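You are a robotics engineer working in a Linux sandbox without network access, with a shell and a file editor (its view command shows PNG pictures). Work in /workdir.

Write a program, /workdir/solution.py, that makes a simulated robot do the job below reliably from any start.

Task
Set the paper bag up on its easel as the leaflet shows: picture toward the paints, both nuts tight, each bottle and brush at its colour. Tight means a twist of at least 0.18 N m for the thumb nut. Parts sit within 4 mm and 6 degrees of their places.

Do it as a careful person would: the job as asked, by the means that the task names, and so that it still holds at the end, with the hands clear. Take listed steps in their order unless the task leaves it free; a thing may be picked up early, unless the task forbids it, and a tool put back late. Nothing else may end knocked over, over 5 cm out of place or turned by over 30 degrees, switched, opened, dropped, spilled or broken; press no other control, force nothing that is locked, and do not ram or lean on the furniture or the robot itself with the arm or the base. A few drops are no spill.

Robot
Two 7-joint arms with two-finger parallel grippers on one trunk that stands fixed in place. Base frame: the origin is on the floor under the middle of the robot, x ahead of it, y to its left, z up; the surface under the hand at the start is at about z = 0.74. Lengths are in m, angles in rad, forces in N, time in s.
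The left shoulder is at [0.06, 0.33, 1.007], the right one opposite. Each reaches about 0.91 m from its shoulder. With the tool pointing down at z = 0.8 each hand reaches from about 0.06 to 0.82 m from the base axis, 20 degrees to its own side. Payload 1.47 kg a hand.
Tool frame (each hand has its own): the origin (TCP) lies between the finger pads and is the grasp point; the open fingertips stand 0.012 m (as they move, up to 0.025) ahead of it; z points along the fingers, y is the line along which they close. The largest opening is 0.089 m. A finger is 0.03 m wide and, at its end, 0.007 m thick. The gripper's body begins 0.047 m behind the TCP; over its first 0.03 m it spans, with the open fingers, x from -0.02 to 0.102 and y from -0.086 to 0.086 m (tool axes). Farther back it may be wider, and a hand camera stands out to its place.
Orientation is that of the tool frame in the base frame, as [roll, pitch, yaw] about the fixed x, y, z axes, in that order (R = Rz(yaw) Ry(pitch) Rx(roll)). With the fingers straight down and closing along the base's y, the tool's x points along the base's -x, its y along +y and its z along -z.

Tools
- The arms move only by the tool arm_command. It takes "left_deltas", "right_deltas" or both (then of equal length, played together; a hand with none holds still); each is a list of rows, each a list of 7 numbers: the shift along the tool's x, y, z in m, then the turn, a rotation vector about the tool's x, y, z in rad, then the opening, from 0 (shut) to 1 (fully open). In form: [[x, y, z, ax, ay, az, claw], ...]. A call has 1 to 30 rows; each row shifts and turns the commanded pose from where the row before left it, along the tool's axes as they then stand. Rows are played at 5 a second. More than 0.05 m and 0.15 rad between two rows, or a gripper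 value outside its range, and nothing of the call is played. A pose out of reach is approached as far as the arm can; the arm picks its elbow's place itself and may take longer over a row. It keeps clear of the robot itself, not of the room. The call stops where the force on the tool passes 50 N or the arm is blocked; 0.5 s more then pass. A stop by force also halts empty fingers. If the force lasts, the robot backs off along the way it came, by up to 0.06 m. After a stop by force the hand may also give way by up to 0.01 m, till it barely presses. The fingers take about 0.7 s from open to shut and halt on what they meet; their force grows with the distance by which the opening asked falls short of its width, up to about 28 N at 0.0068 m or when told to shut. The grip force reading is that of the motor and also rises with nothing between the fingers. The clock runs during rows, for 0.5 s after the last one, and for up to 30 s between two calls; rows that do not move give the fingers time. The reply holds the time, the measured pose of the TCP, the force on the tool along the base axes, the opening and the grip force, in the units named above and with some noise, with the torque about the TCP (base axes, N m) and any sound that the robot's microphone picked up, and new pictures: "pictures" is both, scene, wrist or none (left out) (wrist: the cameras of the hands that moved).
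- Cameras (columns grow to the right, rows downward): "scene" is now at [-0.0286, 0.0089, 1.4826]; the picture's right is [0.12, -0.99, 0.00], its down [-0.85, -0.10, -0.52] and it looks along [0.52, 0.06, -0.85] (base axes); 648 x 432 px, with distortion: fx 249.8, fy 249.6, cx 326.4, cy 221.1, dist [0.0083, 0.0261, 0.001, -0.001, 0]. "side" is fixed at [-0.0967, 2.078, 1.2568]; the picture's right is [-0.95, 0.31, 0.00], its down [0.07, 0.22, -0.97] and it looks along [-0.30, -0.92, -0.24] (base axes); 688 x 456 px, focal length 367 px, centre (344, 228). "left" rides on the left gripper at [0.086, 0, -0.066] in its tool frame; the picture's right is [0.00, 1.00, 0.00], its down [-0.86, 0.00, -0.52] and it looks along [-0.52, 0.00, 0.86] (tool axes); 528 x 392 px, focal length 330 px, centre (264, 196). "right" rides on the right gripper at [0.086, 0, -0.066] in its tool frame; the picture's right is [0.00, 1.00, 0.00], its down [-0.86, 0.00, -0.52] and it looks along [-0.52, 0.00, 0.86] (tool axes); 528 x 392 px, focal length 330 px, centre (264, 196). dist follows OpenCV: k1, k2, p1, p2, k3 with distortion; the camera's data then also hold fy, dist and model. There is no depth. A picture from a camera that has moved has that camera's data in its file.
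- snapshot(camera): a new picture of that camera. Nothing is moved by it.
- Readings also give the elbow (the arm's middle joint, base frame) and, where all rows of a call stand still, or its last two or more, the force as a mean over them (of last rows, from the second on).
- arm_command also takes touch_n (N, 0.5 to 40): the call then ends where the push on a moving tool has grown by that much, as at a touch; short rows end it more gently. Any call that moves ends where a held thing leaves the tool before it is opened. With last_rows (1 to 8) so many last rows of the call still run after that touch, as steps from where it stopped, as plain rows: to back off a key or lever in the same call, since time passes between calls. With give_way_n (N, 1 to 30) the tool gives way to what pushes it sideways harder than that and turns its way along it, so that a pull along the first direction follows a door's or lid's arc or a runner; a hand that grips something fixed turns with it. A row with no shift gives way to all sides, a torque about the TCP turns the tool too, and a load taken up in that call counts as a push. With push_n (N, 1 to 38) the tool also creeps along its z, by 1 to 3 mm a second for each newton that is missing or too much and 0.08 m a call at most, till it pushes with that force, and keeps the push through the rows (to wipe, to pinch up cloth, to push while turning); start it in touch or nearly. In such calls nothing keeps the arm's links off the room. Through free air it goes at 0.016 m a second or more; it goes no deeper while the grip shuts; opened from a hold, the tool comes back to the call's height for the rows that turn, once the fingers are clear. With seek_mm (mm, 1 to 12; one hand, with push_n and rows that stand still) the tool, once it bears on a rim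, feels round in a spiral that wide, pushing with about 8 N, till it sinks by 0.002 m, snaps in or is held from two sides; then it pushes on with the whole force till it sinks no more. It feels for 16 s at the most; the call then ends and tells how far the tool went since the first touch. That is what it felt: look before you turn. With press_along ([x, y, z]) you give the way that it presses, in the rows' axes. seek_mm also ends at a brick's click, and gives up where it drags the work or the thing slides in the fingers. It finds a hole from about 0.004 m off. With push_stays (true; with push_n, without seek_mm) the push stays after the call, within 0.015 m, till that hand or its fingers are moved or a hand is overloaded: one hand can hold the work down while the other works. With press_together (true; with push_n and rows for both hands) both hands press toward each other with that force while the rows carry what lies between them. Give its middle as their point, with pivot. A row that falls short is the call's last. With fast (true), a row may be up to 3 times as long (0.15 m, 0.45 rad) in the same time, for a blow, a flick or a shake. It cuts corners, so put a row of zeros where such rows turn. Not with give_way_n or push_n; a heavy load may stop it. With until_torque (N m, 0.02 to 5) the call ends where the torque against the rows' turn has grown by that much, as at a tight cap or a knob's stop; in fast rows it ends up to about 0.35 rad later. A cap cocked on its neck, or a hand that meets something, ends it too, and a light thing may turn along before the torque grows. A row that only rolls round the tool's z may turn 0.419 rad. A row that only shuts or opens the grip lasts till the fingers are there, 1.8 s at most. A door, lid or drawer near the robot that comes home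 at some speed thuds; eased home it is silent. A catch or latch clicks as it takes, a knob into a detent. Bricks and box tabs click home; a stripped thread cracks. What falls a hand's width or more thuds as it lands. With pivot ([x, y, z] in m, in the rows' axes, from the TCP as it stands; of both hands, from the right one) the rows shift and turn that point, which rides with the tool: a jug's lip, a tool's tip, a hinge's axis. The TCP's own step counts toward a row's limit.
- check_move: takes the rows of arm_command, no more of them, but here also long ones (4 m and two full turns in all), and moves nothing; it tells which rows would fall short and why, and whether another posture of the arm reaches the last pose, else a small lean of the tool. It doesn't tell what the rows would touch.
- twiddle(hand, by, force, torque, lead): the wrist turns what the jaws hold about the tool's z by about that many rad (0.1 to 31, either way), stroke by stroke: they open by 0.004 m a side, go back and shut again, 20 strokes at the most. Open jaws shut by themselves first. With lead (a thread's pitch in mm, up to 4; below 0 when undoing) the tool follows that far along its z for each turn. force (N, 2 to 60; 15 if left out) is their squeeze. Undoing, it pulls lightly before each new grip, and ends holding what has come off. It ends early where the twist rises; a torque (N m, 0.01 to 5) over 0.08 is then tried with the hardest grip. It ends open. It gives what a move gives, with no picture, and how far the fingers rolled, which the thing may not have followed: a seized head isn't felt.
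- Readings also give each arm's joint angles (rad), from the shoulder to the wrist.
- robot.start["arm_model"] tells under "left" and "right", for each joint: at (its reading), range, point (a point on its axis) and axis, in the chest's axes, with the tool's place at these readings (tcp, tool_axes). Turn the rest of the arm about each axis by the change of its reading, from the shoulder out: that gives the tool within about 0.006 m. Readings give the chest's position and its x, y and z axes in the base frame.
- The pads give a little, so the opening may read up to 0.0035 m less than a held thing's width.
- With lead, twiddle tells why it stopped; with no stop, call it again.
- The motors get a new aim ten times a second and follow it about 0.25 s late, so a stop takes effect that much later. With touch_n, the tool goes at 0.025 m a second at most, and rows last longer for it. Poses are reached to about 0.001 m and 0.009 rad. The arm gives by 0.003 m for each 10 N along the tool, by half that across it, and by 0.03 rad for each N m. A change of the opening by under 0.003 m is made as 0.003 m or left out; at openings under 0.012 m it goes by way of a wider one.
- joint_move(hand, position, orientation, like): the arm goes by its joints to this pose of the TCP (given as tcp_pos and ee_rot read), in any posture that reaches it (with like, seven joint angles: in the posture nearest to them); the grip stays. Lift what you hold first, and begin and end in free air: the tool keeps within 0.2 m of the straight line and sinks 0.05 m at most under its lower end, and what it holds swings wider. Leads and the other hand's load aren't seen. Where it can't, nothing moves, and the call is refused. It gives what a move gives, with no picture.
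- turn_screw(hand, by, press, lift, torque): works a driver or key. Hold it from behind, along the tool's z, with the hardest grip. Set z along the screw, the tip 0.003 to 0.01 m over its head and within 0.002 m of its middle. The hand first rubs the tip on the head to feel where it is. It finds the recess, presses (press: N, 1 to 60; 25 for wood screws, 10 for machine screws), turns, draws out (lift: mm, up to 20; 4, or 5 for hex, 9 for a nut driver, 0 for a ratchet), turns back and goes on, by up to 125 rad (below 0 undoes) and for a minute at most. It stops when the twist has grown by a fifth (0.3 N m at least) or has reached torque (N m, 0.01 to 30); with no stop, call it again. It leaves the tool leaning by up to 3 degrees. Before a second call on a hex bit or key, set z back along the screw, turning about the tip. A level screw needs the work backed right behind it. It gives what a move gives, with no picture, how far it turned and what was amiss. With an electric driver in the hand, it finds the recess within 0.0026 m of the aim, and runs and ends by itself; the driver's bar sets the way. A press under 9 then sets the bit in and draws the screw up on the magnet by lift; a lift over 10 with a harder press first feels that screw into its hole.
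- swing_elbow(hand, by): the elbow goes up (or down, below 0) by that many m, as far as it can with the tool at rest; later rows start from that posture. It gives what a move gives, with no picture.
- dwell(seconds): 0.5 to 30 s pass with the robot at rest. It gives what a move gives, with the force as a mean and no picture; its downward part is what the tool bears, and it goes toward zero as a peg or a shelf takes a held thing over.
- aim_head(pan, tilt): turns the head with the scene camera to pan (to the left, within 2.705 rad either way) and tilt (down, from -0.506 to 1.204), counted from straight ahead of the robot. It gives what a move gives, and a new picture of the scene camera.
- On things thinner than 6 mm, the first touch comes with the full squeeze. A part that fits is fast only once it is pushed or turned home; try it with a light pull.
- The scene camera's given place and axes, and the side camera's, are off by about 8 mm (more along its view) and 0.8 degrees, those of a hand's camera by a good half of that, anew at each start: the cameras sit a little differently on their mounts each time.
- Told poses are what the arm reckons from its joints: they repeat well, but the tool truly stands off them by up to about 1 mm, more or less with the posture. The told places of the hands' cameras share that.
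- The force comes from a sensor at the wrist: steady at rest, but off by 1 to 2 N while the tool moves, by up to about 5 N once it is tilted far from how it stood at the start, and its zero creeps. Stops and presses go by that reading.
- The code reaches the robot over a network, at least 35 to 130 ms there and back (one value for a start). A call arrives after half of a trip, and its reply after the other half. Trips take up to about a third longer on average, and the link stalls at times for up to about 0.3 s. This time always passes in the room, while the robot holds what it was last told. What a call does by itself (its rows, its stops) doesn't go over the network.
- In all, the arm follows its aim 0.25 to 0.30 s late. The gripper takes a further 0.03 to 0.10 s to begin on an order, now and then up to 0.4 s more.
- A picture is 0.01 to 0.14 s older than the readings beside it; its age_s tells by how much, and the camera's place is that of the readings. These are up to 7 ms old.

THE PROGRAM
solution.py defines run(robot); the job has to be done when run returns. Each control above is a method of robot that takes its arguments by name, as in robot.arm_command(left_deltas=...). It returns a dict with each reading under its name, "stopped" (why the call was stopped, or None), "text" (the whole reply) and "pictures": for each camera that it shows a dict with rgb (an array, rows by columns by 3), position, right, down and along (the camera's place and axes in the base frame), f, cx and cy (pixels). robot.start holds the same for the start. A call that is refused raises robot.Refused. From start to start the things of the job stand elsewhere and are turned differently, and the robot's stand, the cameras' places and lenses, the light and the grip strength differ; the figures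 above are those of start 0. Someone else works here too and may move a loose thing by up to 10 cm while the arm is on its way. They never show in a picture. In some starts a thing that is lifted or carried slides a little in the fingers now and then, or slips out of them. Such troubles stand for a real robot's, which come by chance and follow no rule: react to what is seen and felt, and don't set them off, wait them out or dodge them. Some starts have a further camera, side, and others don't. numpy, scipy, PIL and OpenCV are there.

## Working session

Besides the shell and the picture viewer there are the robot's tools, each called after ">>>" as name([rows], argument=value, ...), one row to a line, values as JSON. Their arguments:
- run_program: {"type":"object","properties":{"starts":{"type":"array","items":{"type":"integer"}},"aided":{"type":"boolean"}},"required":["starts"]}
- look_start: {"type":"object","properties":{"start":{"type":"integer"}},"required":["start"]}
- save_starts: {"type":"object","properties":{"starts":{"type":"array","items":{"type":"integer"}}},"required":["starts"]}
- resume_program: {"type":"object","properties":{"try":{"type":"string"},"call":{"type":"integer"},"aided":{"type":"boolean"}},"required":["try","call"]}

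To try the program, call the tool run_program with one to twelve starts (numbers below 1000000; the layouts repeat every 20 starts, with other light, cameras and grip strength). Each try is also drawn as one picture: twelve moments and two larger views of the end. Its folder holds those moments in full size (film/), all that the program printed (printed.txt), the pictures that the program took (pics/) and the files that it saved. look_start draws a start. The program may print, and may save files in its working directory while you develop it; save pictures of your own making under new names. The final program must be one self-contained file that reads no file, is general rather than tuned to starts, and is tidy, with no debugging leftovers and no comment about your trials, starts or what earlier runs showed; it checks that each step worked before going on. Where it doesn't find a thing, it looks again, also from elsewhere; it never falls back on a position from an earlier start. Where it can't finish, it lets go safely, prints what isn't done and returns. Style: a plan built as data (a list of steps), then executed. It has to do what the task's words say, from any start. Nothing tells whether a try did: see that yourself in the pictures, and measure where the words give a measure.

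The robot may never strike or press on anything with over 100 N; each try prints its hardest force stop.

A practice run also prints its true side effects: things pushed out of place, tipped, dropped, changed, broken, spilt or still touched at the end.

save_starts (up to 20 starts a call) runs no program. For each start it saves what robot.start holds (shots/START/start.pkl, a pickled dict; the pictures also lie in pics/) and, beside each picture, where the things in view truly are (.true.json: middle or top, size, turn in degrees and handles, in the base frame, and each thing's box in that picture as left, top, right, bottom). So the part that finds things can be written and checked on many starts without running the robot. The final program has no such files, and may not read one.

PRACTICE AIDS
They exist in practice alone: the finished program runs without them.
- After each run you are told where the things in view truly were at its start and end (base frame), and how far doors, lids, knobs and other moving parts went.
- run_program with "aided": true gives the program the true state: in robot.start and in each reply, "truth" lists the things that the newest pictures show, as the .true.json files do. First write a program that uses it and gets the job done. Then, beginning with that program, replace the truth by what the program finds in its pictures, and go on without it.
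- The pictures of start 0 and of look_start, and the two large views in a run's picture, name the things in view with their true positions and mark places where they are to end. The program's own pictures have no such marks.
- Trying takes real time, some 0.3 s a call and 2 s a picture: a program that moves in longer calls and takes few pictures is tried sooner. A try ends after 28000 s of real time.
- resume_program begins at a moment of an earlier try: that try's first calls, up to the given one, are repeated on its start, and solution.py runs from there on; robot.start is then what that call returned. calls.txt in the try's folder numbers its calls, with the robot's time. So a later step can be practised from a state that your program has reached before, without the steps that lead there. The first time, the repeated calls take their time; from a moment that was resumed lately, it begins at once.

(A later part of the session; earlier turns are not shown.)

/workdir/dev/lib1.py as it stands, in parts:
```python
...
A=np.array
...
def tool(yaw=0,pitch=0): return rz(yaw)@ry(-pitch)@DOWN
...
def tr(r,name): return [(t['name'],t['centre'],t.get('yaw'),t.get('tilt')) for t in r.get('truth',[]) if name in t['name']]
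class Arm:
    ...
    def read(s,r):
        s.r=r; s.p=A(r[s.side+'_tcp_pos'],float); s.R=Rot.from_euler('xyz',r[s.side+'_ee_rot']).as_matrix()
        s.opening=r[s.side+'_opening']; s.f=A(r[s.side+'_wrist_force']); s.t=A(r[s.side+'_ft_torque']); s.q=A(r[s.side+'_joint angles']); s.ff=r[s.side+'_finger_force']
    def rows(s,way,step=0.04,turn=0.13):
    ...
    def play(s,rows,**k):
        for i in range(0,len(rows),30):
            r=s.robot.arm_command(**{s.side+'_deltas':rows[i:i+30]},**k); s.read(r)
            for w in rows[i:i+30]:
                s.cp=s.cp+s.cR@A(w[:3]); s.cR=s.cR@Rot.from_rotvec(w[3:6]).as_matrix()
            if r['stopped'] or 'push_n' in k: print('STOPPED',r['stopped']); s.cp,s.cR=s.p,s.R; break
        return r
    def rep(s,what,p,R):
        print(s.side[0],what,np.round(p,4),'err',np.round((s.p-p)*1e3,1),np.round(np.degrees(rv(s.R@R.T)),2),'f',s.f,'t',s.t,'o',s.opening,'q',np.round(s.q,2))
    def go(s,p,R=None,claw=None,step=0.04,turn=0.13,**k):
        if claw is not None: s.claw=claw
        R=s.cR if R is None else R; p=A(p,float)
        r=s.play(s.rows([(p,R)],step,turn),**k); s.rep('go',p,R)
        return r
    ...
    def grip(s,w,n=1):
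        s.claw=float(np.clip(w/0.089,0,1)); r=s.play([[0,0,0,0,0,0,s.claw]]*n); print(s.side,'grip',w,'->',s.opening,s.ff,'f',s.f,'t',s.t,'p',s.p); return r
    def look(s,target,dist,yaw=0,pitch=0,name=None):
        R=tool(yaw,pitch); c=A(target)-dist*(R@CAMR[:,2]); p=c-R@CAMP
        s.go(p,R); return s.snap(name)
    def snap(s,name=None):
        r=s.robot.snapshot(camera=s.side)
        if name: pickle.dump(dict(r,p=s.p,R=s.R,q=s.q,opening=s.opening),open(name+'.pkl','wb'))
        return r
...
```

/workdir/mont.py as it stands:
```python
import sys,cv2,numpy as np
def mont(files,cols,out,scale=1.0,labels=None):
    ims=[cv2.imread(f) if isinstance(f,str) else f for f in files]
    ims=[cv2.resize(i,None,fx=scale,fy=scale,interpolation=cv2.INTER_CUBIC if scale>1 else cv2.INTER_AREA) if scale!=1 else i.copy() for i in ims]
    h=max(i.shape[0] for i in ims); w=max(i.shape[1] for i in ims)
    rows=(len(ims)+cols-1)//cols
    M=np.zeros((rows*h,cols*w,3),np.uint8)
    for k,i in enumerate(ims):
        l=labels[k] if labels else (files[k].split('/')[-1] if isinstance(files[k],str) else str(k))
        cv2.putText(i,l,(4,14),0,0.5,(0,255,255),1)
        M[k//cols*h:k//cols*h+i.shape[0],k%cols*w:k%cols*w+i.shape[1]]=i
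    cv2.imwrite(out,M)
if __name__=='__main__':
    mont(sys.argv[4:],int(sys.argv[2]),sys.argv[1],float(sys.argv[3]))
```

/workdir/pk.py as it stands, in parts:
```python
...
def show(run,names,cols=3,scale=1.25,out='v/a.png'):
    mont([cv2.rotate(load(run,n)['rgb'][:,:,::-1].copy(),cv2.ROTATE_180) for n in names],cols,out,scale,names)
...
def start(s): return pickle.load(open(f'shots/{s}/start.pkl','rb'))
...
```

```bash
cd /workdir; D=$(ls runs | tail -1); cut -c1-400 runs/$D/printed.txt | sed 's/ q \[.*//' ;  python3 -c "
from pk import *
show('$D',['bagfront','bagabove','baggrip','baghover','bagheld','bagin2'])
"
```

```text
r go [ 0.35 -0.45  1.1 ] err [-0.1 -0.3  0. ] [ 0.09 -0.11  0.09] f [-0.1 -0.2  0.3] t [ 0.03 -0.01  0.01] o 0.0888
l go [0.493 0.231 1.02 ] err [ 0.3 -0.1  0. ] [-0.09  0.11 -0.09] f [ 0.  -0.3 -0.1] t [0.04 0.   0.  ] o 0.0528
l go [0.493 0.231 0.935] err [-0.5  0.4 -0.2] [-0.03  0.11 -0.02] f [-0.1 -0.3  0.1] t [ 0.05 -0.02  0.  ] o 0.0528
left grip 0 -> 0.024 28.2 f [-0.3 -0.1  0.1] t [-0.03 -0.03  0.  ] p [0.4929 0.2313 0.9351]
l go [0.493 0.231 1.02 ] err [-0.3  0.2  0. ] [-0.03  0.   -0.02] f [-0.3  0.  -0.6] t [ 0.   -0.04  0.  ] o 0.024
l go [ 0.563  -0.0775  1.02  ] err [0.7 0.1 0. ] [-0.03  0.   -0.02] f [-0.1  0.1 -0.6] t [-0.01 -0.01  0.  ] o 0.024
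---- offset [0, 3]
l go [ 0.563  -0.0745  0.975 ] err [ 0.9 -0.3 -0.2] [-0.03  0.   -0.02] f [ 0.   0.1 -0.6] t [-0.01  0.    0.01] o 0.024
l go [ 0.563  -0.0745  0.964 ] err [ 1.  -0.3 -1.3] [-0.03  0.11 -0.02] f [-0.2  0.4 -0.9] t [-0.04 -0.03  0.  ] o 0.024
STOPPED stopped in row 6 (left hand): the force on the tool changed by as much as was asked; the commanded pose now lies on the row's line, as far along as the tool got
l go [ 0.563  -0.0745  0.95  ] err [ 1.2 -0.2 12.5] [-0.03  0.   -0.02] f [0.  0.2 0.4] t [ 0.   -0.02  0.01] o 0.024
---- offset [0, 2]
l go [ 0.563  -0.0755  0.975 ] err [-0.5 -0.3 -0.4] [-0.03  0.11 -0.02] f [-0.1  0.  -0.7] t [ 0.01 -0.01  0.01] o 0.024
l go [ 0.563  -0.0755  0.964 ] err [-0.7 -0.3 -1. ] [-0.03  0.   -0.02] f [-0.2  0.  -0.5] t [ 0.01 -0.02  0.  ] o 0.024
STOPPED stopped in row 7 (left hand): the force on the tool changed by as much as was asked; the commanded pose now lies on the row's line, as far along as the tool got
l go [ 0.563  -0.0755  0.95  ] err [-0.5 -0.3 12.5] [-0.03  0.   -0.02] f [0.1 0.1 0.2] t [0.02 0.   0.  ] o 0.024
---- offset [0, 1.3]
l go [ 0.563  -0.0762  0.975 ] err [-0.2  0.1 -0.6] [-0.03  0.11 -0.02] f [-0.3 -0.1 -0.8] t [ 0.   -0.04  0.01] o 0.024
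l go [ 0.563  -0.0762  0.964 ] err [-0.2 -0.2 -0.7] [-0.03  0.   -0.02] f [-0.3  0.1 -0.5] t [-0.02 -0.05  0.01] o 0.024
STOPPED stopped in row 7 (left hand): the force on the tool changed by as much as was asked; the commanded pose now lies on the row's line, as far along as the tool got
l go [ 0.563  -0.0762  0.95  ] err [-0.1 -0.1 12.5] [-0.03  0.   -0.02] f [-0.1  0.4  0.3] t [ 0.01 -0.06  0.01] o 0.024
---- offset [0, -1.3]
l go [ 0.563  -0.0788  0.975 ] err [ 0.4 -0.1 -0.8] [-0.03  0.11 -0.02] f [ 0.1 -0.1 -0.8] t [0.02 0.02 0.01] o 0.024
l go [ 0.563  -0.0788  0.964 ] err [ 0.5  0.3 -0.5] [-0.03  0.   -0.02] f [-0.2 -0.1 -0.5] t [ 0.02 -0.03  0.01] o 0.024
l go [ 0.563  -0.0788  0.95  ] err [ 0.1 -0.2 -0.3] [-0.03  0.   -0.02] f [ 0.   0.2 -0.5] t [ 0.05 -0.01  0.  ] o 0.024
---- offset [0, -2]
l go [ 0.563  -0.0795  0.975 ] err [ 0.2  0.6 -0.1] [-0.03  0.   -0.02] f [ 0.  -0.2 -0.6] t [ 0.02 -0.01  0.01] o 0.024
l go [ 0.563  -0.0795  0.964 ] err [ 0.6  0.8 -0.2] [-0.03  0.   -0.02] f [-0.1  0.  -0.8] t [ 0.   -0.03  0.01] o 0.024
l go [ 0.563  -0.0795  0.95  ] err [0.9 0.9 0. ] [-0.03  0.   -0.02] f [ 0.1 -0.1 -0.7] t [0.03 0.02 0.  ] o 0.024
---- offset [3, 0]
l go [ 0.566  -0.0775  0.975 ] err [-0.1  0.8 -1.3] [-0.03  0.   -0.02] f [-0.2 -0.1 -0.6] t [ 0.02 -0.02  0.  ] o 0.024
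l go [ 0.566  -0.0775  0.964 ] err [0.4 0.5 2.3] [-0.09  0.   -0.02] f [-0.7  0.3  4.3] t [0.05 0.04 0.01] o 0.024
STOPPED stopped in row 6 (left hand): the force on the tool changed by as much as was asked; the commanded pose now lies on the row's line, as far along as the tool got
l go [ 0.566  -0.0775  0.95  ] err [ 0.7  0.4 16.3] [-0.09  0.   -0.02] f [-0.1  0.1  0.2] t [-0.03 -0.06  0.  ] o 0.024
---- offset [2, 0]
l go [ 0.565  -0.0775  0.975 ] err [-0.7  0.3 -0.5] [-0.03  0.   -0.02] f [-0.2 -0.3 -0.5] t [ 0.05 -0.02  0.  ] o 0.024
l go [ 0.565  -0.0775  0.964 ] err [-0.5 -0.3 -0.8] [-0.03  0.   -0.02] f [ 0.  -0.2 -0.6] t [ 0.04 -0.02  0.  ] o 0.024
l go [ 0.565  -0.0775  0.95  ] err [-0.2 -0.6 -0.7] [-0.03  0.   -0.02] f [-0.2  0.  -0.7] t [-0.01 -0.02  0.01] o 0.024
---- offset [1.3, 0]
l go [ 0.5643 -0.0775  0.975 ] err [-0.7 -0.1 -0.3] [-0.09  0.   -0.02] f [-0.1 -0.2 -0.6] t [ 0.03 -0.01  0.01] o 0.024
l go [ 0.5643 -0.0775  0.964 ] err [-0.2  0.4 -0.3] [-0.09  0.   -0.02] f [ 0.1  0.1 -0.8] t [-0.01  0.02  0.  ] o 0.024
l go [ 0.5643 -0.0775  0.95  ] err [-0.4 -0.1 -0.4] [-0.03  0.   -0.02] f [ 0.   0.  -0.6] t [0.   0.01 0.01] o 0.024
---- offset [-1.3, 0]
l go [ 0.5617 -0.0775  0.975 ] err [-0.6  0.4 -0.7] [-0.03  0.   -0.02] f [ 0.1 -0.2 -0.9] t [0.02 0.01 0.  ] o 0.024
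l go [ 0.5617 -0.0775  0.964 ] err [-0.4 -0.1 -1.4] [-0.03  0.   -0.02] f [ 0.2 -0.3 -1. ] t [ 0.   -0.09  0.01] o 0.024
l go [ 0.5617 -0.0775  0.95  ] err [-0.4 -0.2 -1.1] [-0.03  0.   -0.02] f [ 0.  -0.1 -0.6] t [ 0.01 -0.02  0.01] o 0.024
---- offset [-2, 0]
l go [ 0.561  -0.0775  0.975 ] err [-0.8  0.2 -1. ] [-0.09  0.   -0.02] f [ 0.   0.  -0.6] t [ 0.   -0.01  0.  ] o 0.024
l go [ 0.561  -0.0775  0.964 ] err [-0.2 -0.1 -0.7] [-0.09  0.   -0.02] f [-0.3 -0.2 -0.7] t [ 0.   -0.04  0.01] o 0.024
l go [ 0.561  -0.0775  0.95  ] err [-0.5 -0.2 -1. ] [-0.03  0.   -0.02] f [ 0.1 -0.2 -0.8] t [0.02 0.01 0.01] o 0.024
l go [ 0.563  -0.0775  0.975 ] err [ 0.1 -0.4 -0.8] [-0.03  0.   -0.02] f [ 0.1 -0.1 -0.6] t [0.01 0.01 0.01] o 0.024
l go [ 0.563  -0.0775  0.965 ] err [-0.4  0.  -1. ] [-0.03  0.   -0.02] f [ 0.  -0.4 -0.8] t [0.05 0.02 0.01] o 0.024
STOPPED stopped in row 12 (left hand): the force on the tool changed by as much as was asked; the commanded pose now lies on the row's line, as far along as the tool got
l go [ 0.563  -0.0775  0.93  ] err [-0.5 -0.3 16. ] [-0.09  0.   -0.02] f [ 0.1 -0.2  0.3] t [ 0.02 -0.01  0.  ] o 0.024
left grip 0.045 -> 0.0452 0.1 f [ 0.  -0.1  0. ] t [ 0.02  0.01 -0.01] p [ 0.5625 -0.0778  0.9459]
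l go [ 0.563  -0.0775  1.05  ] err [-0.3 -0.4 -0.7] [0.32 0.11 0.03] f [ 0.3 -0.3 -0.6] t [0.03 0.03 0.01] o 0.0452
[('grooved upright', [0.493, 0.321, 0.859], -90.0, 0), ('grooved upright', [0.563, -0.077, 0.865], -90.0, 0)] [('easel base', [0.528, -0.004, 0.764], -90.0, 0)]
l go [0.493 0.321 1.02 ] err [-0.9 -1.2  2.9] [0.21 0.11 0.09] f [-0.2 -0.2 -0.3] t [ 0.03 -0.02  0.  ] o 0.0532
l go [0.493 0.321 0.935] err [-0.7 -0.6  2.7] [0.21 0.11 0.21] f [ 0.2  0.1 -0.1] t [0.   0.02 0.01] o 0.0532
left grip 0 -> 0.024 27.8 f [ 0.2 -0.6 -0.1] t [-0.1   0.03  0.  ] p [0.4922 0.3208 0.9377]
l go [0.493 0.321 1.02 ] err [-1.3 -0.7  2.1] [0.32 0.17 0.09] f [-0.2 -0.2 -1. ] t [ 0.04 -0.03  0.01] o 0.024
l go [0.563  0.0695 1.02  ] err [ 0.1 -0.4  1.1] [0.21 0.11 0.09] f [ 0.5  0.1 -0.7] t [-0.02  0.06  0.  ] o 0.024
l go [0.565  0.0715 0.975 ] err [-1.2 -0.4  1.4] [ 0.21  0.11 -0.02] f [-0.2 -0.2 -0.8] t [ 0.02 -0.01  0.01] o 0.024
l go [0.565  0.0715 0.963 ] err [-0.6 -0.1  1.1] [0.21 0.11 0.09] f [ 0.2  0.1 -0.2] t [-0.02  0.04  0.  ] o 0.024
STOPPED None
, tilt: [-0.01, 0.906]
l seek [0.563  0.0695 0.941 ] err [ 1.2  1.6 21.2] [-0.03 -0.23  1.07] f [ 0.2 -0.3  6.6] t [-0.13 -0.07 -0.01] o 0.024
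[('grooved upright', [0.565, 0.072, 0.885], -89.0, 0), ('grooved upright', [0.563, -0.077, 0.865], -90.0, 0)] [('easel base', [0.528, -0.004, 0.764], -90.0, 0)]
l go [0.563  0.0695 0.975 ] err [-1.8  0.5 -5.3] [ 0.49  0.17 -0.89] f [ 0.3 -0.1 -0.7] t [0.02 0.05 0.  ] o 0.024
l go [0.563  0.0695 0.965 ] err [-1.3  0.5 -2.8] [ 0.38  0.28 -0.89] f [-0.2  0.   3.9] t [0.08 0.15 0.  ] o 0.024
STOPPED stopped in row 3 (left hand): the force on the tool changed by as much as was asked; the commanded pose now lies on the row's line, as far along as the tool got
l go [0.563  0.0695 0.93  ] err [-1.   0.2 32.2] [ 0.49  0.17 -0.89] f [0.3 0.  0.4] t [-0.01  0.01  0.  ] o 0.024
left grip 0.045 -> 0.0452 0.0 f [ 0.1 -0.1  0.2] t [0.01 0.02 0.  ] p [0.5621 0.0697 0.9621]
l go [0.563  0.0695 1.05  ] err [-0.9  0.6  0. ] [-0.15  0.11  0.09] f [ 0.3 -0.3 -0.2] t [0.02 0.05 0.01] o 0.0452
[('grooved upright', [0.637, -0.003, 0.776], -180.0, 102), ('grooved upright', [0.563, -0.077, 0.865], -90.0, 0)] [('easel base', [0.528, -0.004, 0.764], -90.0, 0)]
l go [0.48  0.276 1.02 ] err [-0.6  1.3 -1.3] [-0.15  0.   -0.03] f [0.3 0.  0. ] t [ 0.01  0.06 -0.01] o 0.0888
l go [0.4647 0.276  0.9439] err [-0.8  0.3 -0.5] [-0.15 -0.03 -0.18] f [ 0.5 -0.3  0.3] t [0.03 0.09 0.02] o 0.0888
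l go [0.48  0.276 1.05 ] err [-0.3  0.8  0. ] [-0.38  0.23  0.09] f [0.4 0.3 0.3] t [-0.02  0.06  0.  ] o 0.0888
l go [0.6   0.276 1.05 ] err [ 0.5  0.3 -0.7] [-0.23  0.32  0.1 ] f [ 0.4 -0.4  0.1] t [0.05 0.05 0.  ] o 0.036
l go [0.6   0.276 0.925] err [-0.6  0.5 -0.7] [-0.23  0.32 -0.07] f [ 0.3 -0.3  0.3] t [0.04 0.03 0.  ] o 0.036
left grip 0 -> 0.0048 26.0 f [ 0.4 -0.1  0.2] t [0.03 0.11 0.01] p [0.5995 0.2764 0.9244]
l go [0.6   0.276 1.125] err [-0.3  0.4  0.1] [-0.23 -0.03 -0.24] f [ 0.3 -0.4  0. ] t [0.05 0.04 0.  ] o 0.0048
l go [ 0.563 -0.004  1.125] err [0.2 1.  1.4] [-0.17  0.09 -0.07] f [ 0.3 -0.3 -0.2] t [0.04 0.06 0.  ] o 0.0048
[('half painted gift bag', [0.563, -0.003, 1.062], -90.0, 0), ('bag easel leaflet', [0.787, -0.151, 0.873], -90.0, 0)]
r go [ 0.35 -0.25  1.1 ] err [-0.3 -0.9  0.1] [0.03 0.   0.09] f [-0.1 -0.1 -0.1] t [ 0.01 -0.02  0.01] o 0.0888
r go [ 0.3629 -0.0768  1.0931] err [-0.3 -1.1 -0.1] [-0.13  0.16  0.25] f [-0.9 -0.9 -0.5] t [ 0.1  -0.15  0.04] o 0.0888
STOPPED stopped in row 17 (left hand): the force on the tool changed by as much as was asked; the commanded pose now lies on the row's line, as far along as the tool got
l go [ 0.563 -0.004  0.94 ] err [ 0.2  0.8 10.4] [-0.17  0.09 -0.07] f [0.2 0.  0.3] t [0.04 0.01 0.01] o 0.0048
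[('half painted gift bag', [0.563, -0.003, 0.886], -90.0, 0), ('bag easel leaflet', [0.787, -0.151, 0.873], -90.0, 0)]
```

View /workdir/v/a.png

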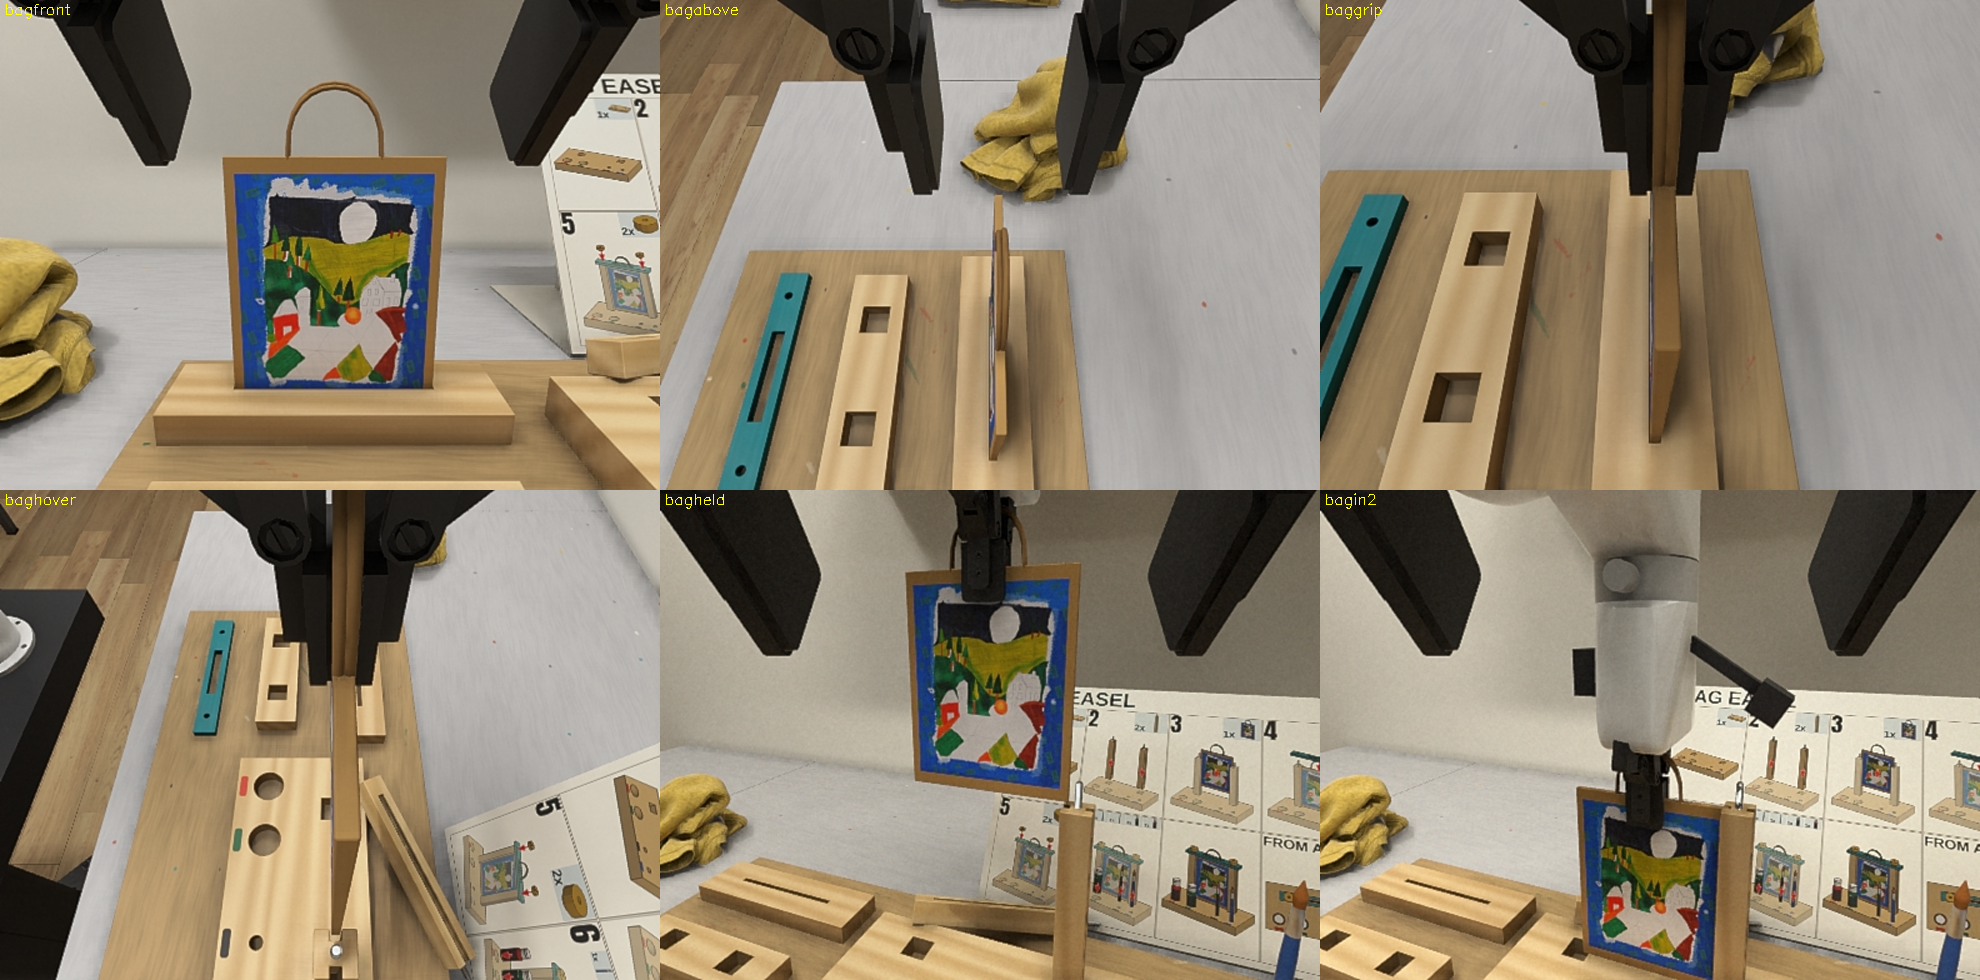

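```bash
cd /workdir; python3 - <<'E'
s=open('dev/lib1.py').read()
s=s.replace("""            for w in rows[i:i+30]:
                s.cp=s.cp+s.cR@A(w[:3]); s.cR=s.cR@Rot.from_rotvec(w[3:6]).as_matrix()
            if r['stopped'] or 'push_n' in k: print('STOPPED',r['stopped']); s.cp,s.cR=s.p,s.R; break""",
"""            p0=s.cp
            for w in rows[i:i+30]:
                s.cp=s.cp+s.cR@A(w[:3]); s.cR=s.cR@Rot.from_rotvec(w[3:6]).as_matrix()
            if r['stopped']:
                print('STOPPED',r['stopped'][:70]); d=s.cp-p0
                s.cp=p0+d*((s.p-p0)@d)/max(d@d,1e-9); break""")
open('dev/lib1.py','w').write(s)
E
cat > dev/e5.py <<'E'
def insert(a,p,R,depth,name,touch=4,tol=0.003):
    p=A(p)
    a.go(p+[0,0,depth+0.012],R)
    for k,d in enumerate([(0,0),(0,-1),(0,1),(1,0),(-1,0),(1,-1),(-1,-1),(1,1),(-1,1)]):
        o=A([*d,0])*1.3e-3
        a.go(p+o+[0,0,depth+0.004],R,step=0.004)
        e=(p+o-a.p)*[1,1,0]
        if k==0: a.snap(name+'_hover')
        a.go(p+o+e+[0,0,-0.006],R,step=0.004,touch_n=touch)
        if a.p[2]-p[2]<tol+0.002: print('INSERTED',name,k,a.p[2]-p[2]); return True
        a.go(p+o+[0,0,depth+0.008],R)
    raise RuntimeError('no insert '+name)
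def tail(r): return r['text'].split('head pan')[1][20:], r['stopped']
def run(robot):
    L=Arm(robot,'left'); R=Arm(robot,'right')
    T=robot.start['truth']
    def get(n): return [t for t in T if n in t['name']]
    B=A(get('gift')[0]['centre'])*[1,1,0]-[0.072,0.28,0]
    R.go([0.35,-0.40,1.1],tool(-20))
    for k,(uy,sy) in enumerate(((0.235,-0.0735),(0.325,0.0735))):
        U=B+[-0.035,uy,0]
        L.go(U+[0,0,1.02],tool(),claw=0.6)
        L.go(U+[0,0,0.935],tool(),step=0.02)
        L.grip(0)
        L.go(U+[0,0,1.0],tool(),step=0.015)
        S=B+[0.035,sy,0]
        L.go(S+[0,0,1.0],tool())
        insert(L,S+[0,0,0.941],tool(),0.02,f'up{k}')
        L.grip(0.045)
        L.go(S+[0,0,1.02],tool())
    G=B+[0.072,0.28,0]
    L.go(G+[0,0,1.05],tool(90),claw=0.4)
    L.go(G+[0,0,0.925],tool(90),step=0.02)
    L.grip(0)
    L.go(G+[0,0,1.16],tool(90),step=0.02)
    S=B+[0.035,0,0]
    L.go(S+[0,0,1.16],tool(90))
    insert(L,S+[0,-0.0005,0.951],tool(90),0.166,'bag',3)
    L.grip(0.03)
    L.go(S+[0,0,1.06],tool(90))
    L.snap('easel')
    b=get('slotted')[0]; Rb=tool((b['yaw']%180)); P=A(b['centre'])*[1,1,0]
    L.go(P+[0,0,1.06],Rb,claw=0.6)
    L.go(P+[0,0,0.82],Rb); L.snap('barabove')
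    L.go(P+[0,0,0.76],Rb,step=0.005,touch_n=4)
    L.go(L.cp+[0,0,0.005]); L.grip(0); h=L.p[2]-0.749; L.snap('bargrip')
    L.go(P+[0,0,1.04],Rb)
    L.go(S+[0,0,1.04],tool(90)); L.snap('barhigh')
    insert(L,S+[0,0,0.945+h],tool(90),0.026,'bar',3)
    L.snap('barin')
    L.grip(0.045); L.go(S+[0,0,1.06],tool(90)); r=L.snap('bardone'); print(tr(r,'bar'),tr(r,'upright'),tr(r,'bag'))
    L.go([0.35,0.40,1.1],tool(30))
    for k,n in enumerate([t for t in get('nut') if t['tilt']<5]):
        P=A(n['centre'])*[1,1,0]; Rn=tool(-30)
        R.go(P+[0,0,1.02],Rn,claw=0.5); R.go(P+[0,0,0.82],Rn); R.snap(f'nutabove{k}')
        R.go(P+[0,0,0.775],Rn,step=0.01); R.grip(0); R.snap(f'nutgrip{k}')
        R.go(P+[0,0,1.03],Rn)
        S=B+[0.035,(-0.0735,0.0735)[k],0]
        R.go(S+[0,0,1.03],tool(-30))
        R.go(S+[0,0,1.003],step=0.005); R.snap(f'nuthover{k}')
        if k==0:
            L.look(S+[0,0,1.0],0.25,-20,50,'nutside')
        R.go(S+[0,0,0.98],step=0.001,touch_n=3); r=R.snap(f'nuton{k}'); print(tr(r,'nut'))
        for i in range(4):
            r=robot.twiddle(hand='right',by=25.0,force=15,torque=0.3,lead=1.0); R.read(r); R.cp,R.cR=R.p,R.R; R.claw=R.opening/0.089
            print('TW',r['time'],R.p,R.opening,R.q,tail(r))
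            if k==0: r2=L.snap(f'nutside{i}'); print(tr(r2,'nut'))
            if 'twist' in r['text']: break
        R.go(R.cp+[0,0,0.06],claw=0.5)
        if k==0: L.go([0.35,0.40,1.1],tool(30))
    r=robot.snapshot(camera='scene'); print(tr(r,''))
E
cat dev/lib1.py dev/e5.py > solution.py
```

```text
(no output)
```

>>> run_program(starts=[2,12,22], aided=true)

```text
start 2: the program crashed; ended at 43 s after 35 calls; force stops 0; side effects: easel upright1 is still touched; picture: runs/006_start2/film.png
truly, at the start (base frame, m): grooved upright middle [0.493, 0.221, 0.859], turned -90.0 degrees; grooved upright middle [0.493, 0.131, 0.859], turned -90.0 degrees; half painted gift bag middle [0.6, 0.176, 0.86], turned -90.0 degrees; slotted bar middle [0.403, 0.176, 0.754], turned -90.0 degrees; barn red craft bottle middle [0.528, -0.509, 0.799], turned -53.0 degrees; pine craft bottle middle [0.51, -0.353, 0.799], turned 125.0 degrees; black mop brush middle [0.598, -0.419, 0.828], turned -90.0 degrees; blue mop brush middle [0.598, -0.339, 0.828], turned -90.0 degrees; thumb nut middle [0.447, -0.351, 0.756], turned -46.0 degrees; thumb nut middle [0.421, -0.431, 0.756], turned -130.0 degrees; easel work board middle [0.508, -0.104, 0.755], turned -90.0 degrees; easel base middle [0.528, -0.104, 0.764], turned -90.0 degrees
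truly, at the end (base frame, m): grooved upright middle [0.493, 0.221, 0.859], turned -90.0 degrees; grooved upright middle [0.556, -0.157, 0.889], turned -90.0 degrees; half painted gift bag middle [0.6, 0.176, 0.86], turned -90.0 degrees; slotted bar middle [0.403, 0.176, 0.754], turned -90.0 degrees; barn red craft bottle middle [0.528, -0.509, 0.799], turned -53.0 degrees; pine craft bottle middle [0.51, -0.353, 0.799], turned 125.0 degrees; black mop brush middle [0.598, -0.419, 0.828], turned -90.0 degrees; blue mop brush middle [0.598, -0.339, 0.828], turned -90.0 degrees; thumb nut middle [0.447, -0.351, 0.756], turned -46.0 degrees; thumb nut middle [0.421, -0.431, 0.756], turned -130.0 degrees; easel base middle [0.528, -0.104, 0.764], turned -90.0 degrees; easel work board middle [0.508, -0.104, 0.755], turned -90.0 degrees; bag easel leaflet middle [0.847, -0.285, 0.873], turned -90.0 degrees
0.32] f [0.  0.1 0.1] t [0. 0. 0.] o 0.0239 q [ 0.78  1.12 -0.02  0.35  0.    1.66 -2.36]
l go [ 0.5643 -0.1788  0.969 ] err [ -6.   19.  -13.4] [ 0.03 -1.38  0.32] f [-0.3 -0.2 -0.8] t [ 0.03 -0.03  0.  ] o 0.0239 q [ 0.79  1.04 -0.02  0.49  0.    1.59 -2.36]
l go [ 0.5617 -0.1788  0.965 ] err [ -4.7  17.5 -11.5] [-0.02 -1.6   0.32] f [0.7 0.3 1.5] t [0.04 0.   0.  ] o 0.0239 q [ 0.79  1.01 -0.02  0.55  0.    1.56 -2.35]
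STOPPED stopped in row 3 (left hand): the force on the tool changed by as much
l go [ 0.5664 -0.1963  0.935 ] err [-9.6 35.1 18.4] [-0.09 -1.38  0.26] f [-0.3  0.1  1.2] t [-0.05  0.06 -0.01] o 0.0239 q [ 0.79  1.02 -0.02  0.53  0.    1.57 -2.36]
l go [ 0.5617 -0.1788  0.969 ] err [ -5.6  18.5 -11.8] [-0.03 -1.49  0.26] f [-0.1  0.  -1.2] t [0. 0. 0.] o 0.0239 q [ 0.79  1.01 -0.02  0.54 -0.    1.57 -2.35]
l go [ 0.5643 -0.1762  0.965 ] err [ -5.8  18.7 -11.7] [ 0.03 -1.38  0.32] f [ 0.3 -0.3 -0.3] t [0.04 0.05 0.  ] o 0.0239 q [ 0.79  1.   -0.02  0.58 -0.    1.55 -2.36]
STOPPED stopped in row 2 (left hand): the force on the tool changed by as much
l go [ 0.5701 -0.1949  0.935 ] err [-10.6  36.5  18.5] [ 0.03 -1.38  0.32] f [ 0.  -0.2  0.9] t [0.06 0.01 0.  ] o 0.0239 q [ 0.78  1.02 -0.02  0.54 -0.    1.57 -2.36]
l go [ 0.5643 -0.1762  0.969 ] err [ -4.9  17.8 -13.2] [ 0.03 -1.38  0.32] f [ 0.1  0.  -1.2] t [-0.01  0.02  0.  ] o 0.0239 q [ 0.78  1.03 -0.02  0.5  -0.    1.59 -2.36]
l go [ 0.5617 -0.1762  0.965 ] err [ -5.3  18.3 -11.8] [ 0.04 -1.6   0.32] f [ 0.2 -0.3  2.8] t [0.08 0.   0.01] o 0.0239 q [ 0.79  0.96 -0.02  0.64 -0.    1.52 -2.36]
STOPPED stopped in row 3 (left hand): the force on the tool changed by as much
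l go [ 0.567  -0.1945  0.935 ] err [-10.3  36.6  18.2] [-0.09 -1.43  0.32] f [-0.3 -0.4  0.9] t [0. 0. 0.] o 0.0239 q [ 0.79  0.97 -0.01  0.62 -0.    1.53 -2.36]
l go [ 0.5617 -0.1762  0.969 ] err [ -5.4  18.8 -11.8] [ 0.03 -1.55  0.32] f [-0.2 -0.3 -0.7] t [ 0.04 -0.02  0.  ] o 0.0239 q [ 0.79  0.97 -0.02  0.61 -0.    1.54 -2.36]
Traceback (most recent call last):
  File "solution.py", line 92, in run
    insert(L,S+[0,0,0.941],tool(),0.02,f'up{k}')
    ~~~~~~^^^^^^^^^^^^^^^^^^^^^^^^^^^^^^^^^^^^^^
  File "solution.py", line 76, in insert
    raise RuntimeError('no insert '+name)
RuntimeError: no insert up0

start 12: the program ran to its end; ended at 436 s after 94 calls; force stops 0; side effects: none; picture: runs/006_start12/film.png
truly, at the start (base frame, m): grooved upright middle [0.443, 0.371, 0.859], turned -90.0 degrees; grooved upright middle [0.443, 0.281, 0.859], turned -90.0 degrees; half painted gift bag middle [0.55, 0.326, 0.86], turned -90.0 degrees; slotted bar middle [0.353, 0.326, 0.754], turned -90.0 degrees; barn red craft bottle middle [0.404, -0.254, 0.799], turned -122.0 degrees; pine craft bottle middle [0.407, -0.14, 0.799], turned 61.0 degrees; black mop brush middle [0.548, -0.269, 0.828], turned -90.0 degrees; blue mop brush middle [0.548, -0.189, 0.828], turned -90.0 degrees; thumb nut middle [0.298, -0.117, 0.756], turned 68.0 degrees; thumb nut middle [0.3, -0.305, 0.756], turned 106.0 degrees; easel base middle [0.478, 0.046, 0.764], turned -90.0 degrees; easel work board middle [0.458, 0.046, 0.755], turned -90.0 degrees; bag easel leaflet middle [0.824, -0.047, 0.873], turned -102.0 degrees
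truly, at the end (base frame, m): grooved upright middle [0.513, 0.119, 0.865], turned -91.0 degrees; grooved upright middle [0.513, -0.027, 0.865], turned -91.0 degrees; half painted gift bag middle [0.513, 0.046, 0.886], turned -90.0 degrees; slotted bar middle [0.513, 0.046, 0.955], turned -89.0 degrees; barn red craft bottle middle [0.404, -0.254, 0.799], turned -122.0 degrees; pine craft bottle middle [0.407, -0.14, 0.799], turned 61.0 degrees; black mop brush middle [0.548, -0.269, 0.828], turned -90.0 degrees; blue mop brush middle [0.548, -0.189, 0.828], turned -90.0 degrees; thumb nut middle [0.513, -0.027, 0.967], turned 50.0 degrees; thumb nut middle [0.513, 0.119, 0.967], turned 105.0 degrees; easel base middle [0.478, 0.046, 0.764], turned -90.0 degrees; easel work board middle [0.458, 0.046, 0.755], turned -90.0 degrees; bag easel leaflet middle [0.824, -0.047, 0.873], turned -102.0 degrees
3.   -0.47  0.75 -2.19]
r go [ 0.3   -0.305  0.775] err [-0.9 -0.7  0.5] [-0.14 -0.05  0.11] f [ 0.  -0.6 -0.1] t [0.11 0.   0.  ] o 0.0441 q [ 0.56 -0.39 -0.61  3.04 -0.5   0.48 -2.19]
right grip 0 -> 0.0281 28.0 f [ 0.2 -0.4  0. ] t [ 0.09 -0.02  0.  ] p [ 0.2994 -0.3058  0.7757]
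r go [ 0.3   -0.305  1.03 ] err [-0.6  0.4  0.3] [-0.19 -0.15  0.11] f [ 0.3 -0.7 -0.7] t [0.11 0.05 0.  ] o 0.0281 q [ 0.6  -0.91 -0.32  2.52 -0.26  1.5  -2.2 ]
r go [0.513  0.1195 1.03  ] err [-0.6  0.1 -0.2] [-0.19 -0.15  0.  ] f [ 0.  -0.2 -0.1] t [ 0.06 -0.01 -0.01] o 0.0281 q [ 0.83  0.64 -0.08  0.96  0.04  1.54 -1.86]
r go [0.513  0.1195 1.003 ] err [-0.1  0.   0.1] [-0.09 -0.21  0.  ] f [-0.1 -0.4 -0.5] t [ 0.07 -0.01  0.01] o 0.0281 q [ 0.86  0.62 -0.12  1.08  0.07  1.45 -1.87]
STOPPED stopped in row 13 (right hand): the force on the tool changed by as mu
r go [0.513  0.1195 0.98  ] err [-0.3 -0.2 13.3] [-0.16 -0.1   0.11] f [-0.1 -0.5  0.5] t [ 0.1  -0.03  0.01] o 0.0281 q [ 0.86  0.62 -0.12  1.11  0.06  1.42 -1.87]
[('thumb nut', [0.513, -0.027, 0.967], 50.0, 0), ('thumb nut', [0.513, 0.119, 0.973], 107.0, 0)]
TW 350.4 [0.5137 0.1194 0.9901] 0.0414 [ 0.988  0.632 -0.346  1.126  0.218  1.412  2.951] ('2]\nfingers rolled: 20.595\nstrokes: 7', None)
TW 410.6 [0.5117 0.1177 0.9868] 0.0422 [ 0.925  0.595 -0.225  1.176  0.134  1.37   2.826] ('2]\nfingers rolled: 15.533\nstrokes: 6', None)
TW 434.5 [0.5126 0.1186 0.9871] 0.0388 [ 0.716  0.595  0.101  1.164 -0.054  1.374  0.937] ('2]\nfingers rolled: 2.129\nstrokes: 3\nstopped: the twist at the wrist rose to the torque asked for', 'the twist at the wrist rose to the torque asked for')
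r go [0.5126 0.1186 1.0471] err [-0.3 -0.1  0.2] [0. 0. 0.] f [ 0.1 -0.3  0. ] t [0.07 0.01 0.01] o 0.0441 q [ 0.73  0.64  0.1   0.92 -0.06  1.57  0.93]
[('grooved upright', [0.513, 0.119, 0.865], -91.0, 0), ('grooved upright', [0.513, -0.027, 0.865], -91.0, 0), ('half painted gift bag', [0.513, 0.046, 0.886], -90.0, 0), ('slotted bar', [0.513, 0.046, 0.955], -89.0, 0), ('barn red craft bottle', [0.404, -0.254, 0.799], -122.0, 0), ('pine craft bottle', [0.407, -0.14, 0.799], 61.0, 0), ('black mop brush', [0.548, -0.269, 0.828], -90.0, 0), ('blue mop brush', [0.548, -0.189, 0.828], -90.0, 0), ('thumb nut', [0.513, -0.027, 0.967], 50.0, 0), ('thumb nut', [0.513, 0.119, 0.967], 105.0, 0), ('easel base', [0.478, 0.046, 0.764], -90.0, 0), ('easel work board', [0.458, 0.046, 0.755], -90.0, 0), ('bag easel leaflet', [0.824, -0.047, 0.873], -102.0, 0)]

start 22: the program crashed; ended at 57 s after 36 calls; force stops 0; side effects: easel upright1 is still touched; picture: runs/006_start22/film.png
truly, at the start (base frame, m): grooved upright middle [0.493, 0.221, 0.859], turned -90.0 degrees; grooved upright middle [0.493, 0.131, 0.859], turned -90.0 degrees; half painted gift bag middle [0.6, 0.176, 0.86], turned -90.0 degrees; slotted bar middle [0.403, 0.176, 0.754], turned -90.0 degrees; barn red craft bottle middle [0.528, -0.509, 0.799], turned -53.0 degrees; pine craft bottle middle [0.51, -0.353, 0.799], turned 125.0 degrees; black mop brush middle [0.598, -0.419, 0.828], turned -90.0 degrees; blue mop brush middle [0.598, -0.339, 0.828], turned -90.0 degrees; thumb nut middle [0.447, -0.351, 0.756], turned -46.0 degrees; thumb nut middle [0.421, -0.431, 0.756], turned -130.0 degrees; easel work board middle [0.508, -0.104, 0.755], turned -90.0 degrees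; easel base middle [0.528, -0.104, 0.764], turned -90.0 degrees
truly, at the end (base frame, m): grooved upright middle [0.493, 0.221, 0.859], turned -90.0 degrees; grooved upright middle [0.478, -0.024, 0.965], turned -90.0 degrees; half painted gift bag middle [0.6, 0.176, 0.86], turned -90.0 degrees; slotted bar middle [0.403, 0.176, 0.754], turned -90.0 degrees; barn red craft bottle middle [0.528, -0.509, 0.799], turned -53.0 degrees; pine craft bottle middle [0.51, -0.353, 0.799], turned 125.0 degrees; black mop brush middle [0.598, -0.419, 0.828], turned -90.0 degrees; blue mop brush middle [0.598, -0.339, 0.828], turned -90.0 degrees; thumb nut middle [0.447, -0.351, 0.756], turned -46.0 degrees; thumb nut middle [0.421, -0.431, 0.756], turned -130.0 degrees; easel base middle [0.528, -0.104, 0.764], turned -90.0 degrees; easel work board middle [0.508, -0.104, 0.755], turned -90.0 degrees
-24.5  48.1  36. ] [ 0.03 -1.49 -0.09] f [-0.1  0.1 -0.6] t [-0.01 -0.02  0.  ] o 0.0239 q [ 0.97  0.79 -0.43  0.86  0.29  1.53 -2.49]
l go [ 0.5888 -0.2269  0.935 ] err [-37.2  72.6  51.5] [-0.09 -1.72 -0.09] f [-0.3  0.  -0.6] t [ 0.02 -0.05 -0.01] o 0.0239 q [ 0.85  1.07 -0.37  0.36  0.31  1.71 -2.42]
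l go [ 0.5643 -0.1788  0.969 ] err [-38.8  73.2  51.6] [-0.09 -1.72 -0.09] f [ 0.1  0.1 -0.4] t [-0.02  0.01 -0.01] o 0.0239 q [ 1.02  0.63 -0.44  1.06  0.24  1.47 -2.51]
l go [ 0.5617 -0.1788  0.965 ] err [-38.   73.3  49.9] [-0.04 -1.6  -0.09] f [-0.1  0.  -0.6] t [ 0.   -0.01  0.  ] o 0.0239 q [ 1.03  0.62 -0.44  1.09  0.24  1.45 -2.5 ]
l go [ 0.5997 -0.2521  0.935 ] err [-51.8  98.7  59.5] [-0.09 -1.72 -0.09] f [ 0.1  0.  -0.5] t [ 0.01  0.01 -0.01] o 0.0239 q [ 0.86  1.05 -0.35  0.37  0.29  1.71 -2.42]
l go [ 0.5617 -0.1788  0.969 ] err [-52.9  98.6  57.4] [-0.09 -1.72 -0.21] f [ 0.2  0.1 -0.1] t [0.   0.04 0.  ] o 0.0239 q [ 1.01  0.48 -0.38  1.26  0.16  1.4  -2.49]
l go [ 0.5643 -0.1762  0.965 ] err [-52.4  98.2  57.7] [-0.04 -1.6  -0.09] f [-0.1 -0.2 -0.6] t [ 0.02 -0.02  0.01] o 0.0239 q [ 1.    0.48 -0.38  1.27  0.16  1.4  -2.5 ]
l go [ 0.6167 -0.2744  0.935 ] err [-67.5 126.4  67.4] [-0.09 -1.6  -0.09] f [ 0.1  0.  -0.6] t [0.01 0.   0.  ] o 0.0239 q [ 0.84  1.02 -0.27  0.39  0.22  1.72 -2.41]
l go [ 0.5643 -0.1762  0.969 ] err [-68.5 126.3  65.9] [-0.09 -1.6  -0.09] f [ 0.3 -0.2  0.2] t [0.03 0.04 0.  ] o 0.0239 q [ 0.9   0.34 -0.22  1.42  0.06  1.36 -2.46]
l go [ 0.5617 -0.1762  0.965 ] err [-68.2 126.1  65.1] [-0.04 -1.6  -0.09] f [ 0.  -0.1 -0.4] t [0.03 0.01 0.  ] o 0.0239 q [ 0.9   0.34 -0.21  1.44  0.05  1.35 -2.46]
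l go [ 0.6299 -0.3023  0.935 ] err [-83.2 152.1  72.5] [-0.38 -1.89 -0.1 ] f [ 0.1  0.  -0.5] t [0.   0.02 0.01] o 0.0239 q [ 0.72  1.01  0.31  0.4  -0.28  1.72 -2.31]
l go [ 0.5617 -0.1762  0.969 ] err [-84.3 152.7  69.3] [-0.49 -1.89  0.03] f [-0.2  0.  -0.4] t [ 0.01 -0.04  0.  ] o 0.0239 q [ 0.3   0.23  0.47  1.58 -0.12  1.32 -2.36]
Traceback (most recent call last):
  File "solution.py", line 92, in run
    insert(L,S+[0,0,0.941],tool(),0.02,f'up{k}')
    ~~~~~~^^^^^^^^^^^^^^^^^^^^^^^^^^^^^^^^^^^^^^
  File "solution.py", line 76, in insert
    raise RuntimeError('no insert '+name)
RuntimeError: no insert up0
```

```bash
cd /workdir; ls runs
```

```text
002_start11
003_start16
004_start16
005_start16
006_start12
006_start2
006_start22
```

```bash
cd /workdir; ls -la --time-style=full-iso runs/006_start*/film.png runs/006_start*/solution.py; grep -v '^[lr] go' runs/006_start12/printed.txt | cut -c1-330;  python3 -c "
from pk import *
show('006_start12',['barabove','bargrip','bar_hover','barin','bardone','easel'])
show('006_start12',['nutabove0','nutgrip0','nuthover0','nutside','nutside0','nutside2'],out='v/b.png')
"
```

```text
-rw-r--r-- 1 agent agent 1488187 1970-01-01 00:00:00.000000000 +0000 runs/006_start12/film.png
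-rw-r--r-- 1 agent agent    6817 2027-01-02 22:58:11.562113029 +0000 runs/006_start12/solution.py
-rw-r--r-- 1 agent agent 1218987 1970-01-01 00:00:00.000000000 +0000 runs/006_start2/film.png
-rw-r--r-- 1 agent agent    6817 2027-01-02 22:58:11.148333342 +0000 runs/006_start2/solution.py
-rw-r--r-- 1 agent agent 1339681 1970-01-01 00:00:00.000000000 +0000 runs/006_start22/film.png
-rw-r--r-- 1 agent agent    6817 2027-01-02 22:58:10.564130052 +0000 runs/006_start22/solution.py
left grip 0 -> 0.0239 28.0 f [0.1 0.  0.2] t [0.   0.02 0.  ] p [0.4429 0.2811 0.9345]
STOPPED stopped in row 8 (left hand): the force on the tool changed by as much
INSERTED up0 0 -0.00039999999999995595
left grip 0.045 -> 0.0452 0.0 f [-0.2 -0.2  0.6] t [ 0.02 -0.04  0.  ] p [ 0.5138 -0.0278  0.9406]
left grip 0 -> 0.0239 28.1 f [-0.1  0.1  0.2] t [-0.06 -0.05  0.  ] p [0.4442 0.37   0.9356]
STOPPED stopped in row 8 (left hand): the force on the tool changed by as much
INSERTED up1 0 0.000500000000000056
left grip 0.045 -> 0.0452 0.1 f [-0.1  0.1  0.3] t [-0.02 -0.01 -0.01] p [0.5135 0.1197 0.9414]
left grip 0 -> 0.0049 27.0 f [-1.2 -0.3  0. ] t [0.01 0.09 0.06] p [0.5501 0.3262 0.9244]
STOPPED stopped in row 15 (left hand): the force on the tool changed by as muc
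INSERTED bag 0 -0.0010000000000000009
left grip 0.03 -> 0.03 0.1 f [-0.6  0.1  0.1] t [-0.02 -0.1   0.  ] p [0.5141 0.0455 0.95  ]
STOPPED stopped in row 13 (left hand): the force on the tool changed by as muc
left grip 0 -> 0.0281 28.2 f [-0.5  0.5 -0.3] t [-0.08 -0.07  0.  ] p [0.3549 0.3261 0.776 ]
STOPPED stopped in row 9 (left hand): the force on the tool changed by as much
INSERTED bar 0 0.0049000000000000155
left grip 0.045 -> 0.0448 0.0 f [-0.6  0.2  0. ] t [-0.04 -0.1   0.01] p [0.5132 0.0461 0.9769]
[('slotted bar', [0.514, 0.046, 0.955], -90.0, 0), ('barn red craft bottle', [0.404, -0.254, 0.799], -122.0, 0)] [('grooved upright', [0.513, 0.12, 0.865], -89.0, 0), ('grooved upright', [0.513, -0.028, 0.865], -90.0, 0)] [('half painted gift bag', [0.514, 0.045, 0.886], -90.0, 0), ('bag easel leaflet', [0.824, -0.047, 0.873], -
right grip 0 -> 0.0277 28.1 f [-0.1 -0.2  0.5] t [ 0.03 -0.02  0.  ] p [ 0.2972 -0.1171  0.7747]
STOPPED stopped in row 15 (right hand): the force on the tool changed by as mu
[('thumb nut', [0.513, -0.027, 0.973], 70.0, 0), ('thumb nut', [0.3, -0.305, 0.756], 106.0, 0)]
TW 176.4 [ 0.5115 -0.0272  0.9895] 0.0407 [ 0.686  0.237 -0.108  1.679  0.026  1.227  2.847] ('2]\nfingers rolled: 20.595\nstrokes: 7', None)
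[('thumb nut', [0.513, -0.027, 0.97], -17.0, 0), ('thumb nut', [0.3, -0.305, 0.756], 106.0, 0)]
TW 237.4 [ 0.5121 -0.0279  0.9877] 0.0391 [ 0.592  0.223  0.003  1.705 -0.014  1.197  2.697] ('2]\nfingers rolled: 15.533\nstrokes: 6', None)
[('thumb nut', [0.513, -0.027, 0.967], 174.0, 0), ('thumb nut', [0.3, -0.305, 0.756], 106.0, 0)]
TW 261.6 [ 0.5106 -0.0273  0.9868] 0.0391 [ 0.447  0.229  0.169  1.705 -0.054  1.203  0.974] ('2]\nfingers rolled: 2.147\nstrokes: 3\nstopped: the twist at the wrist rose to the torque asked for', 'the twist at the wrist rose to the torque asked for')
[('thumb nut', [0.513, -0.028, 0.967], 50.0, 0), ('thumb nut', [0.3, -0.305, 0.756], 106.0, 0)]
right grip 0 -> 0.0281 28.0 f [ 0.2 -0.4  0. ] t [ 0.09 -0.02  0.  ] p [ 0.2994 -0.3058  0.7757]
STOPPED stopped in row 13 (right hand): the force on the tool changed by as mu
[('thumb nut', [0.513, -0.027, 0.967], 50.0, 0), ('thumb nut', [0.513, 0.119, 0.973], 107.0, 0)]
TW 350.4 [0.5137 0.1194 0.9901] 0.0414 [ 0.988  0.632 -0.346  1.126  0.218  1.412  2.951] ('2]\nfingers rolled: 20.595\nstrokes: 7', None)
TW 410.6 [0.5117 0.1177 0.9868] 0.0422 [ 0.925  0.595 -0.225  1.176  0.134  1.37   2.826] ('2]\nfingers rolled: 15.533\nstrokes: 6', None)
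TW 434.5 [0.5126 0.1186 0.9871] 0.0388 [ 0.716  0.595  0.101  1.164 -0.054  1.374  0.937] ('2]\nfingers rolled: 2.129\nstrokes: 3\nstopped: the twist at the wrist rose to the torque asked for', 'the twist at the wrist rose to the torque asked for')
[('grooved upright', [0.513, 0.119, 0.865], -91.0, 0), ('grooved upright', [0.513, -0.027, 0.865], -91.0, 0), ('half painted gift bag', [0.513, 0.046, 0.886], -90.0, 0), ('slotted bar', [0.513, 0.046, 0.955], -89.0, 0), ('barn red craft bottle', [0.404, -0.254, 0.799], -122.0, 0), ('pine craft bottle', [0.407, -0.14, 0.799], 61.
```

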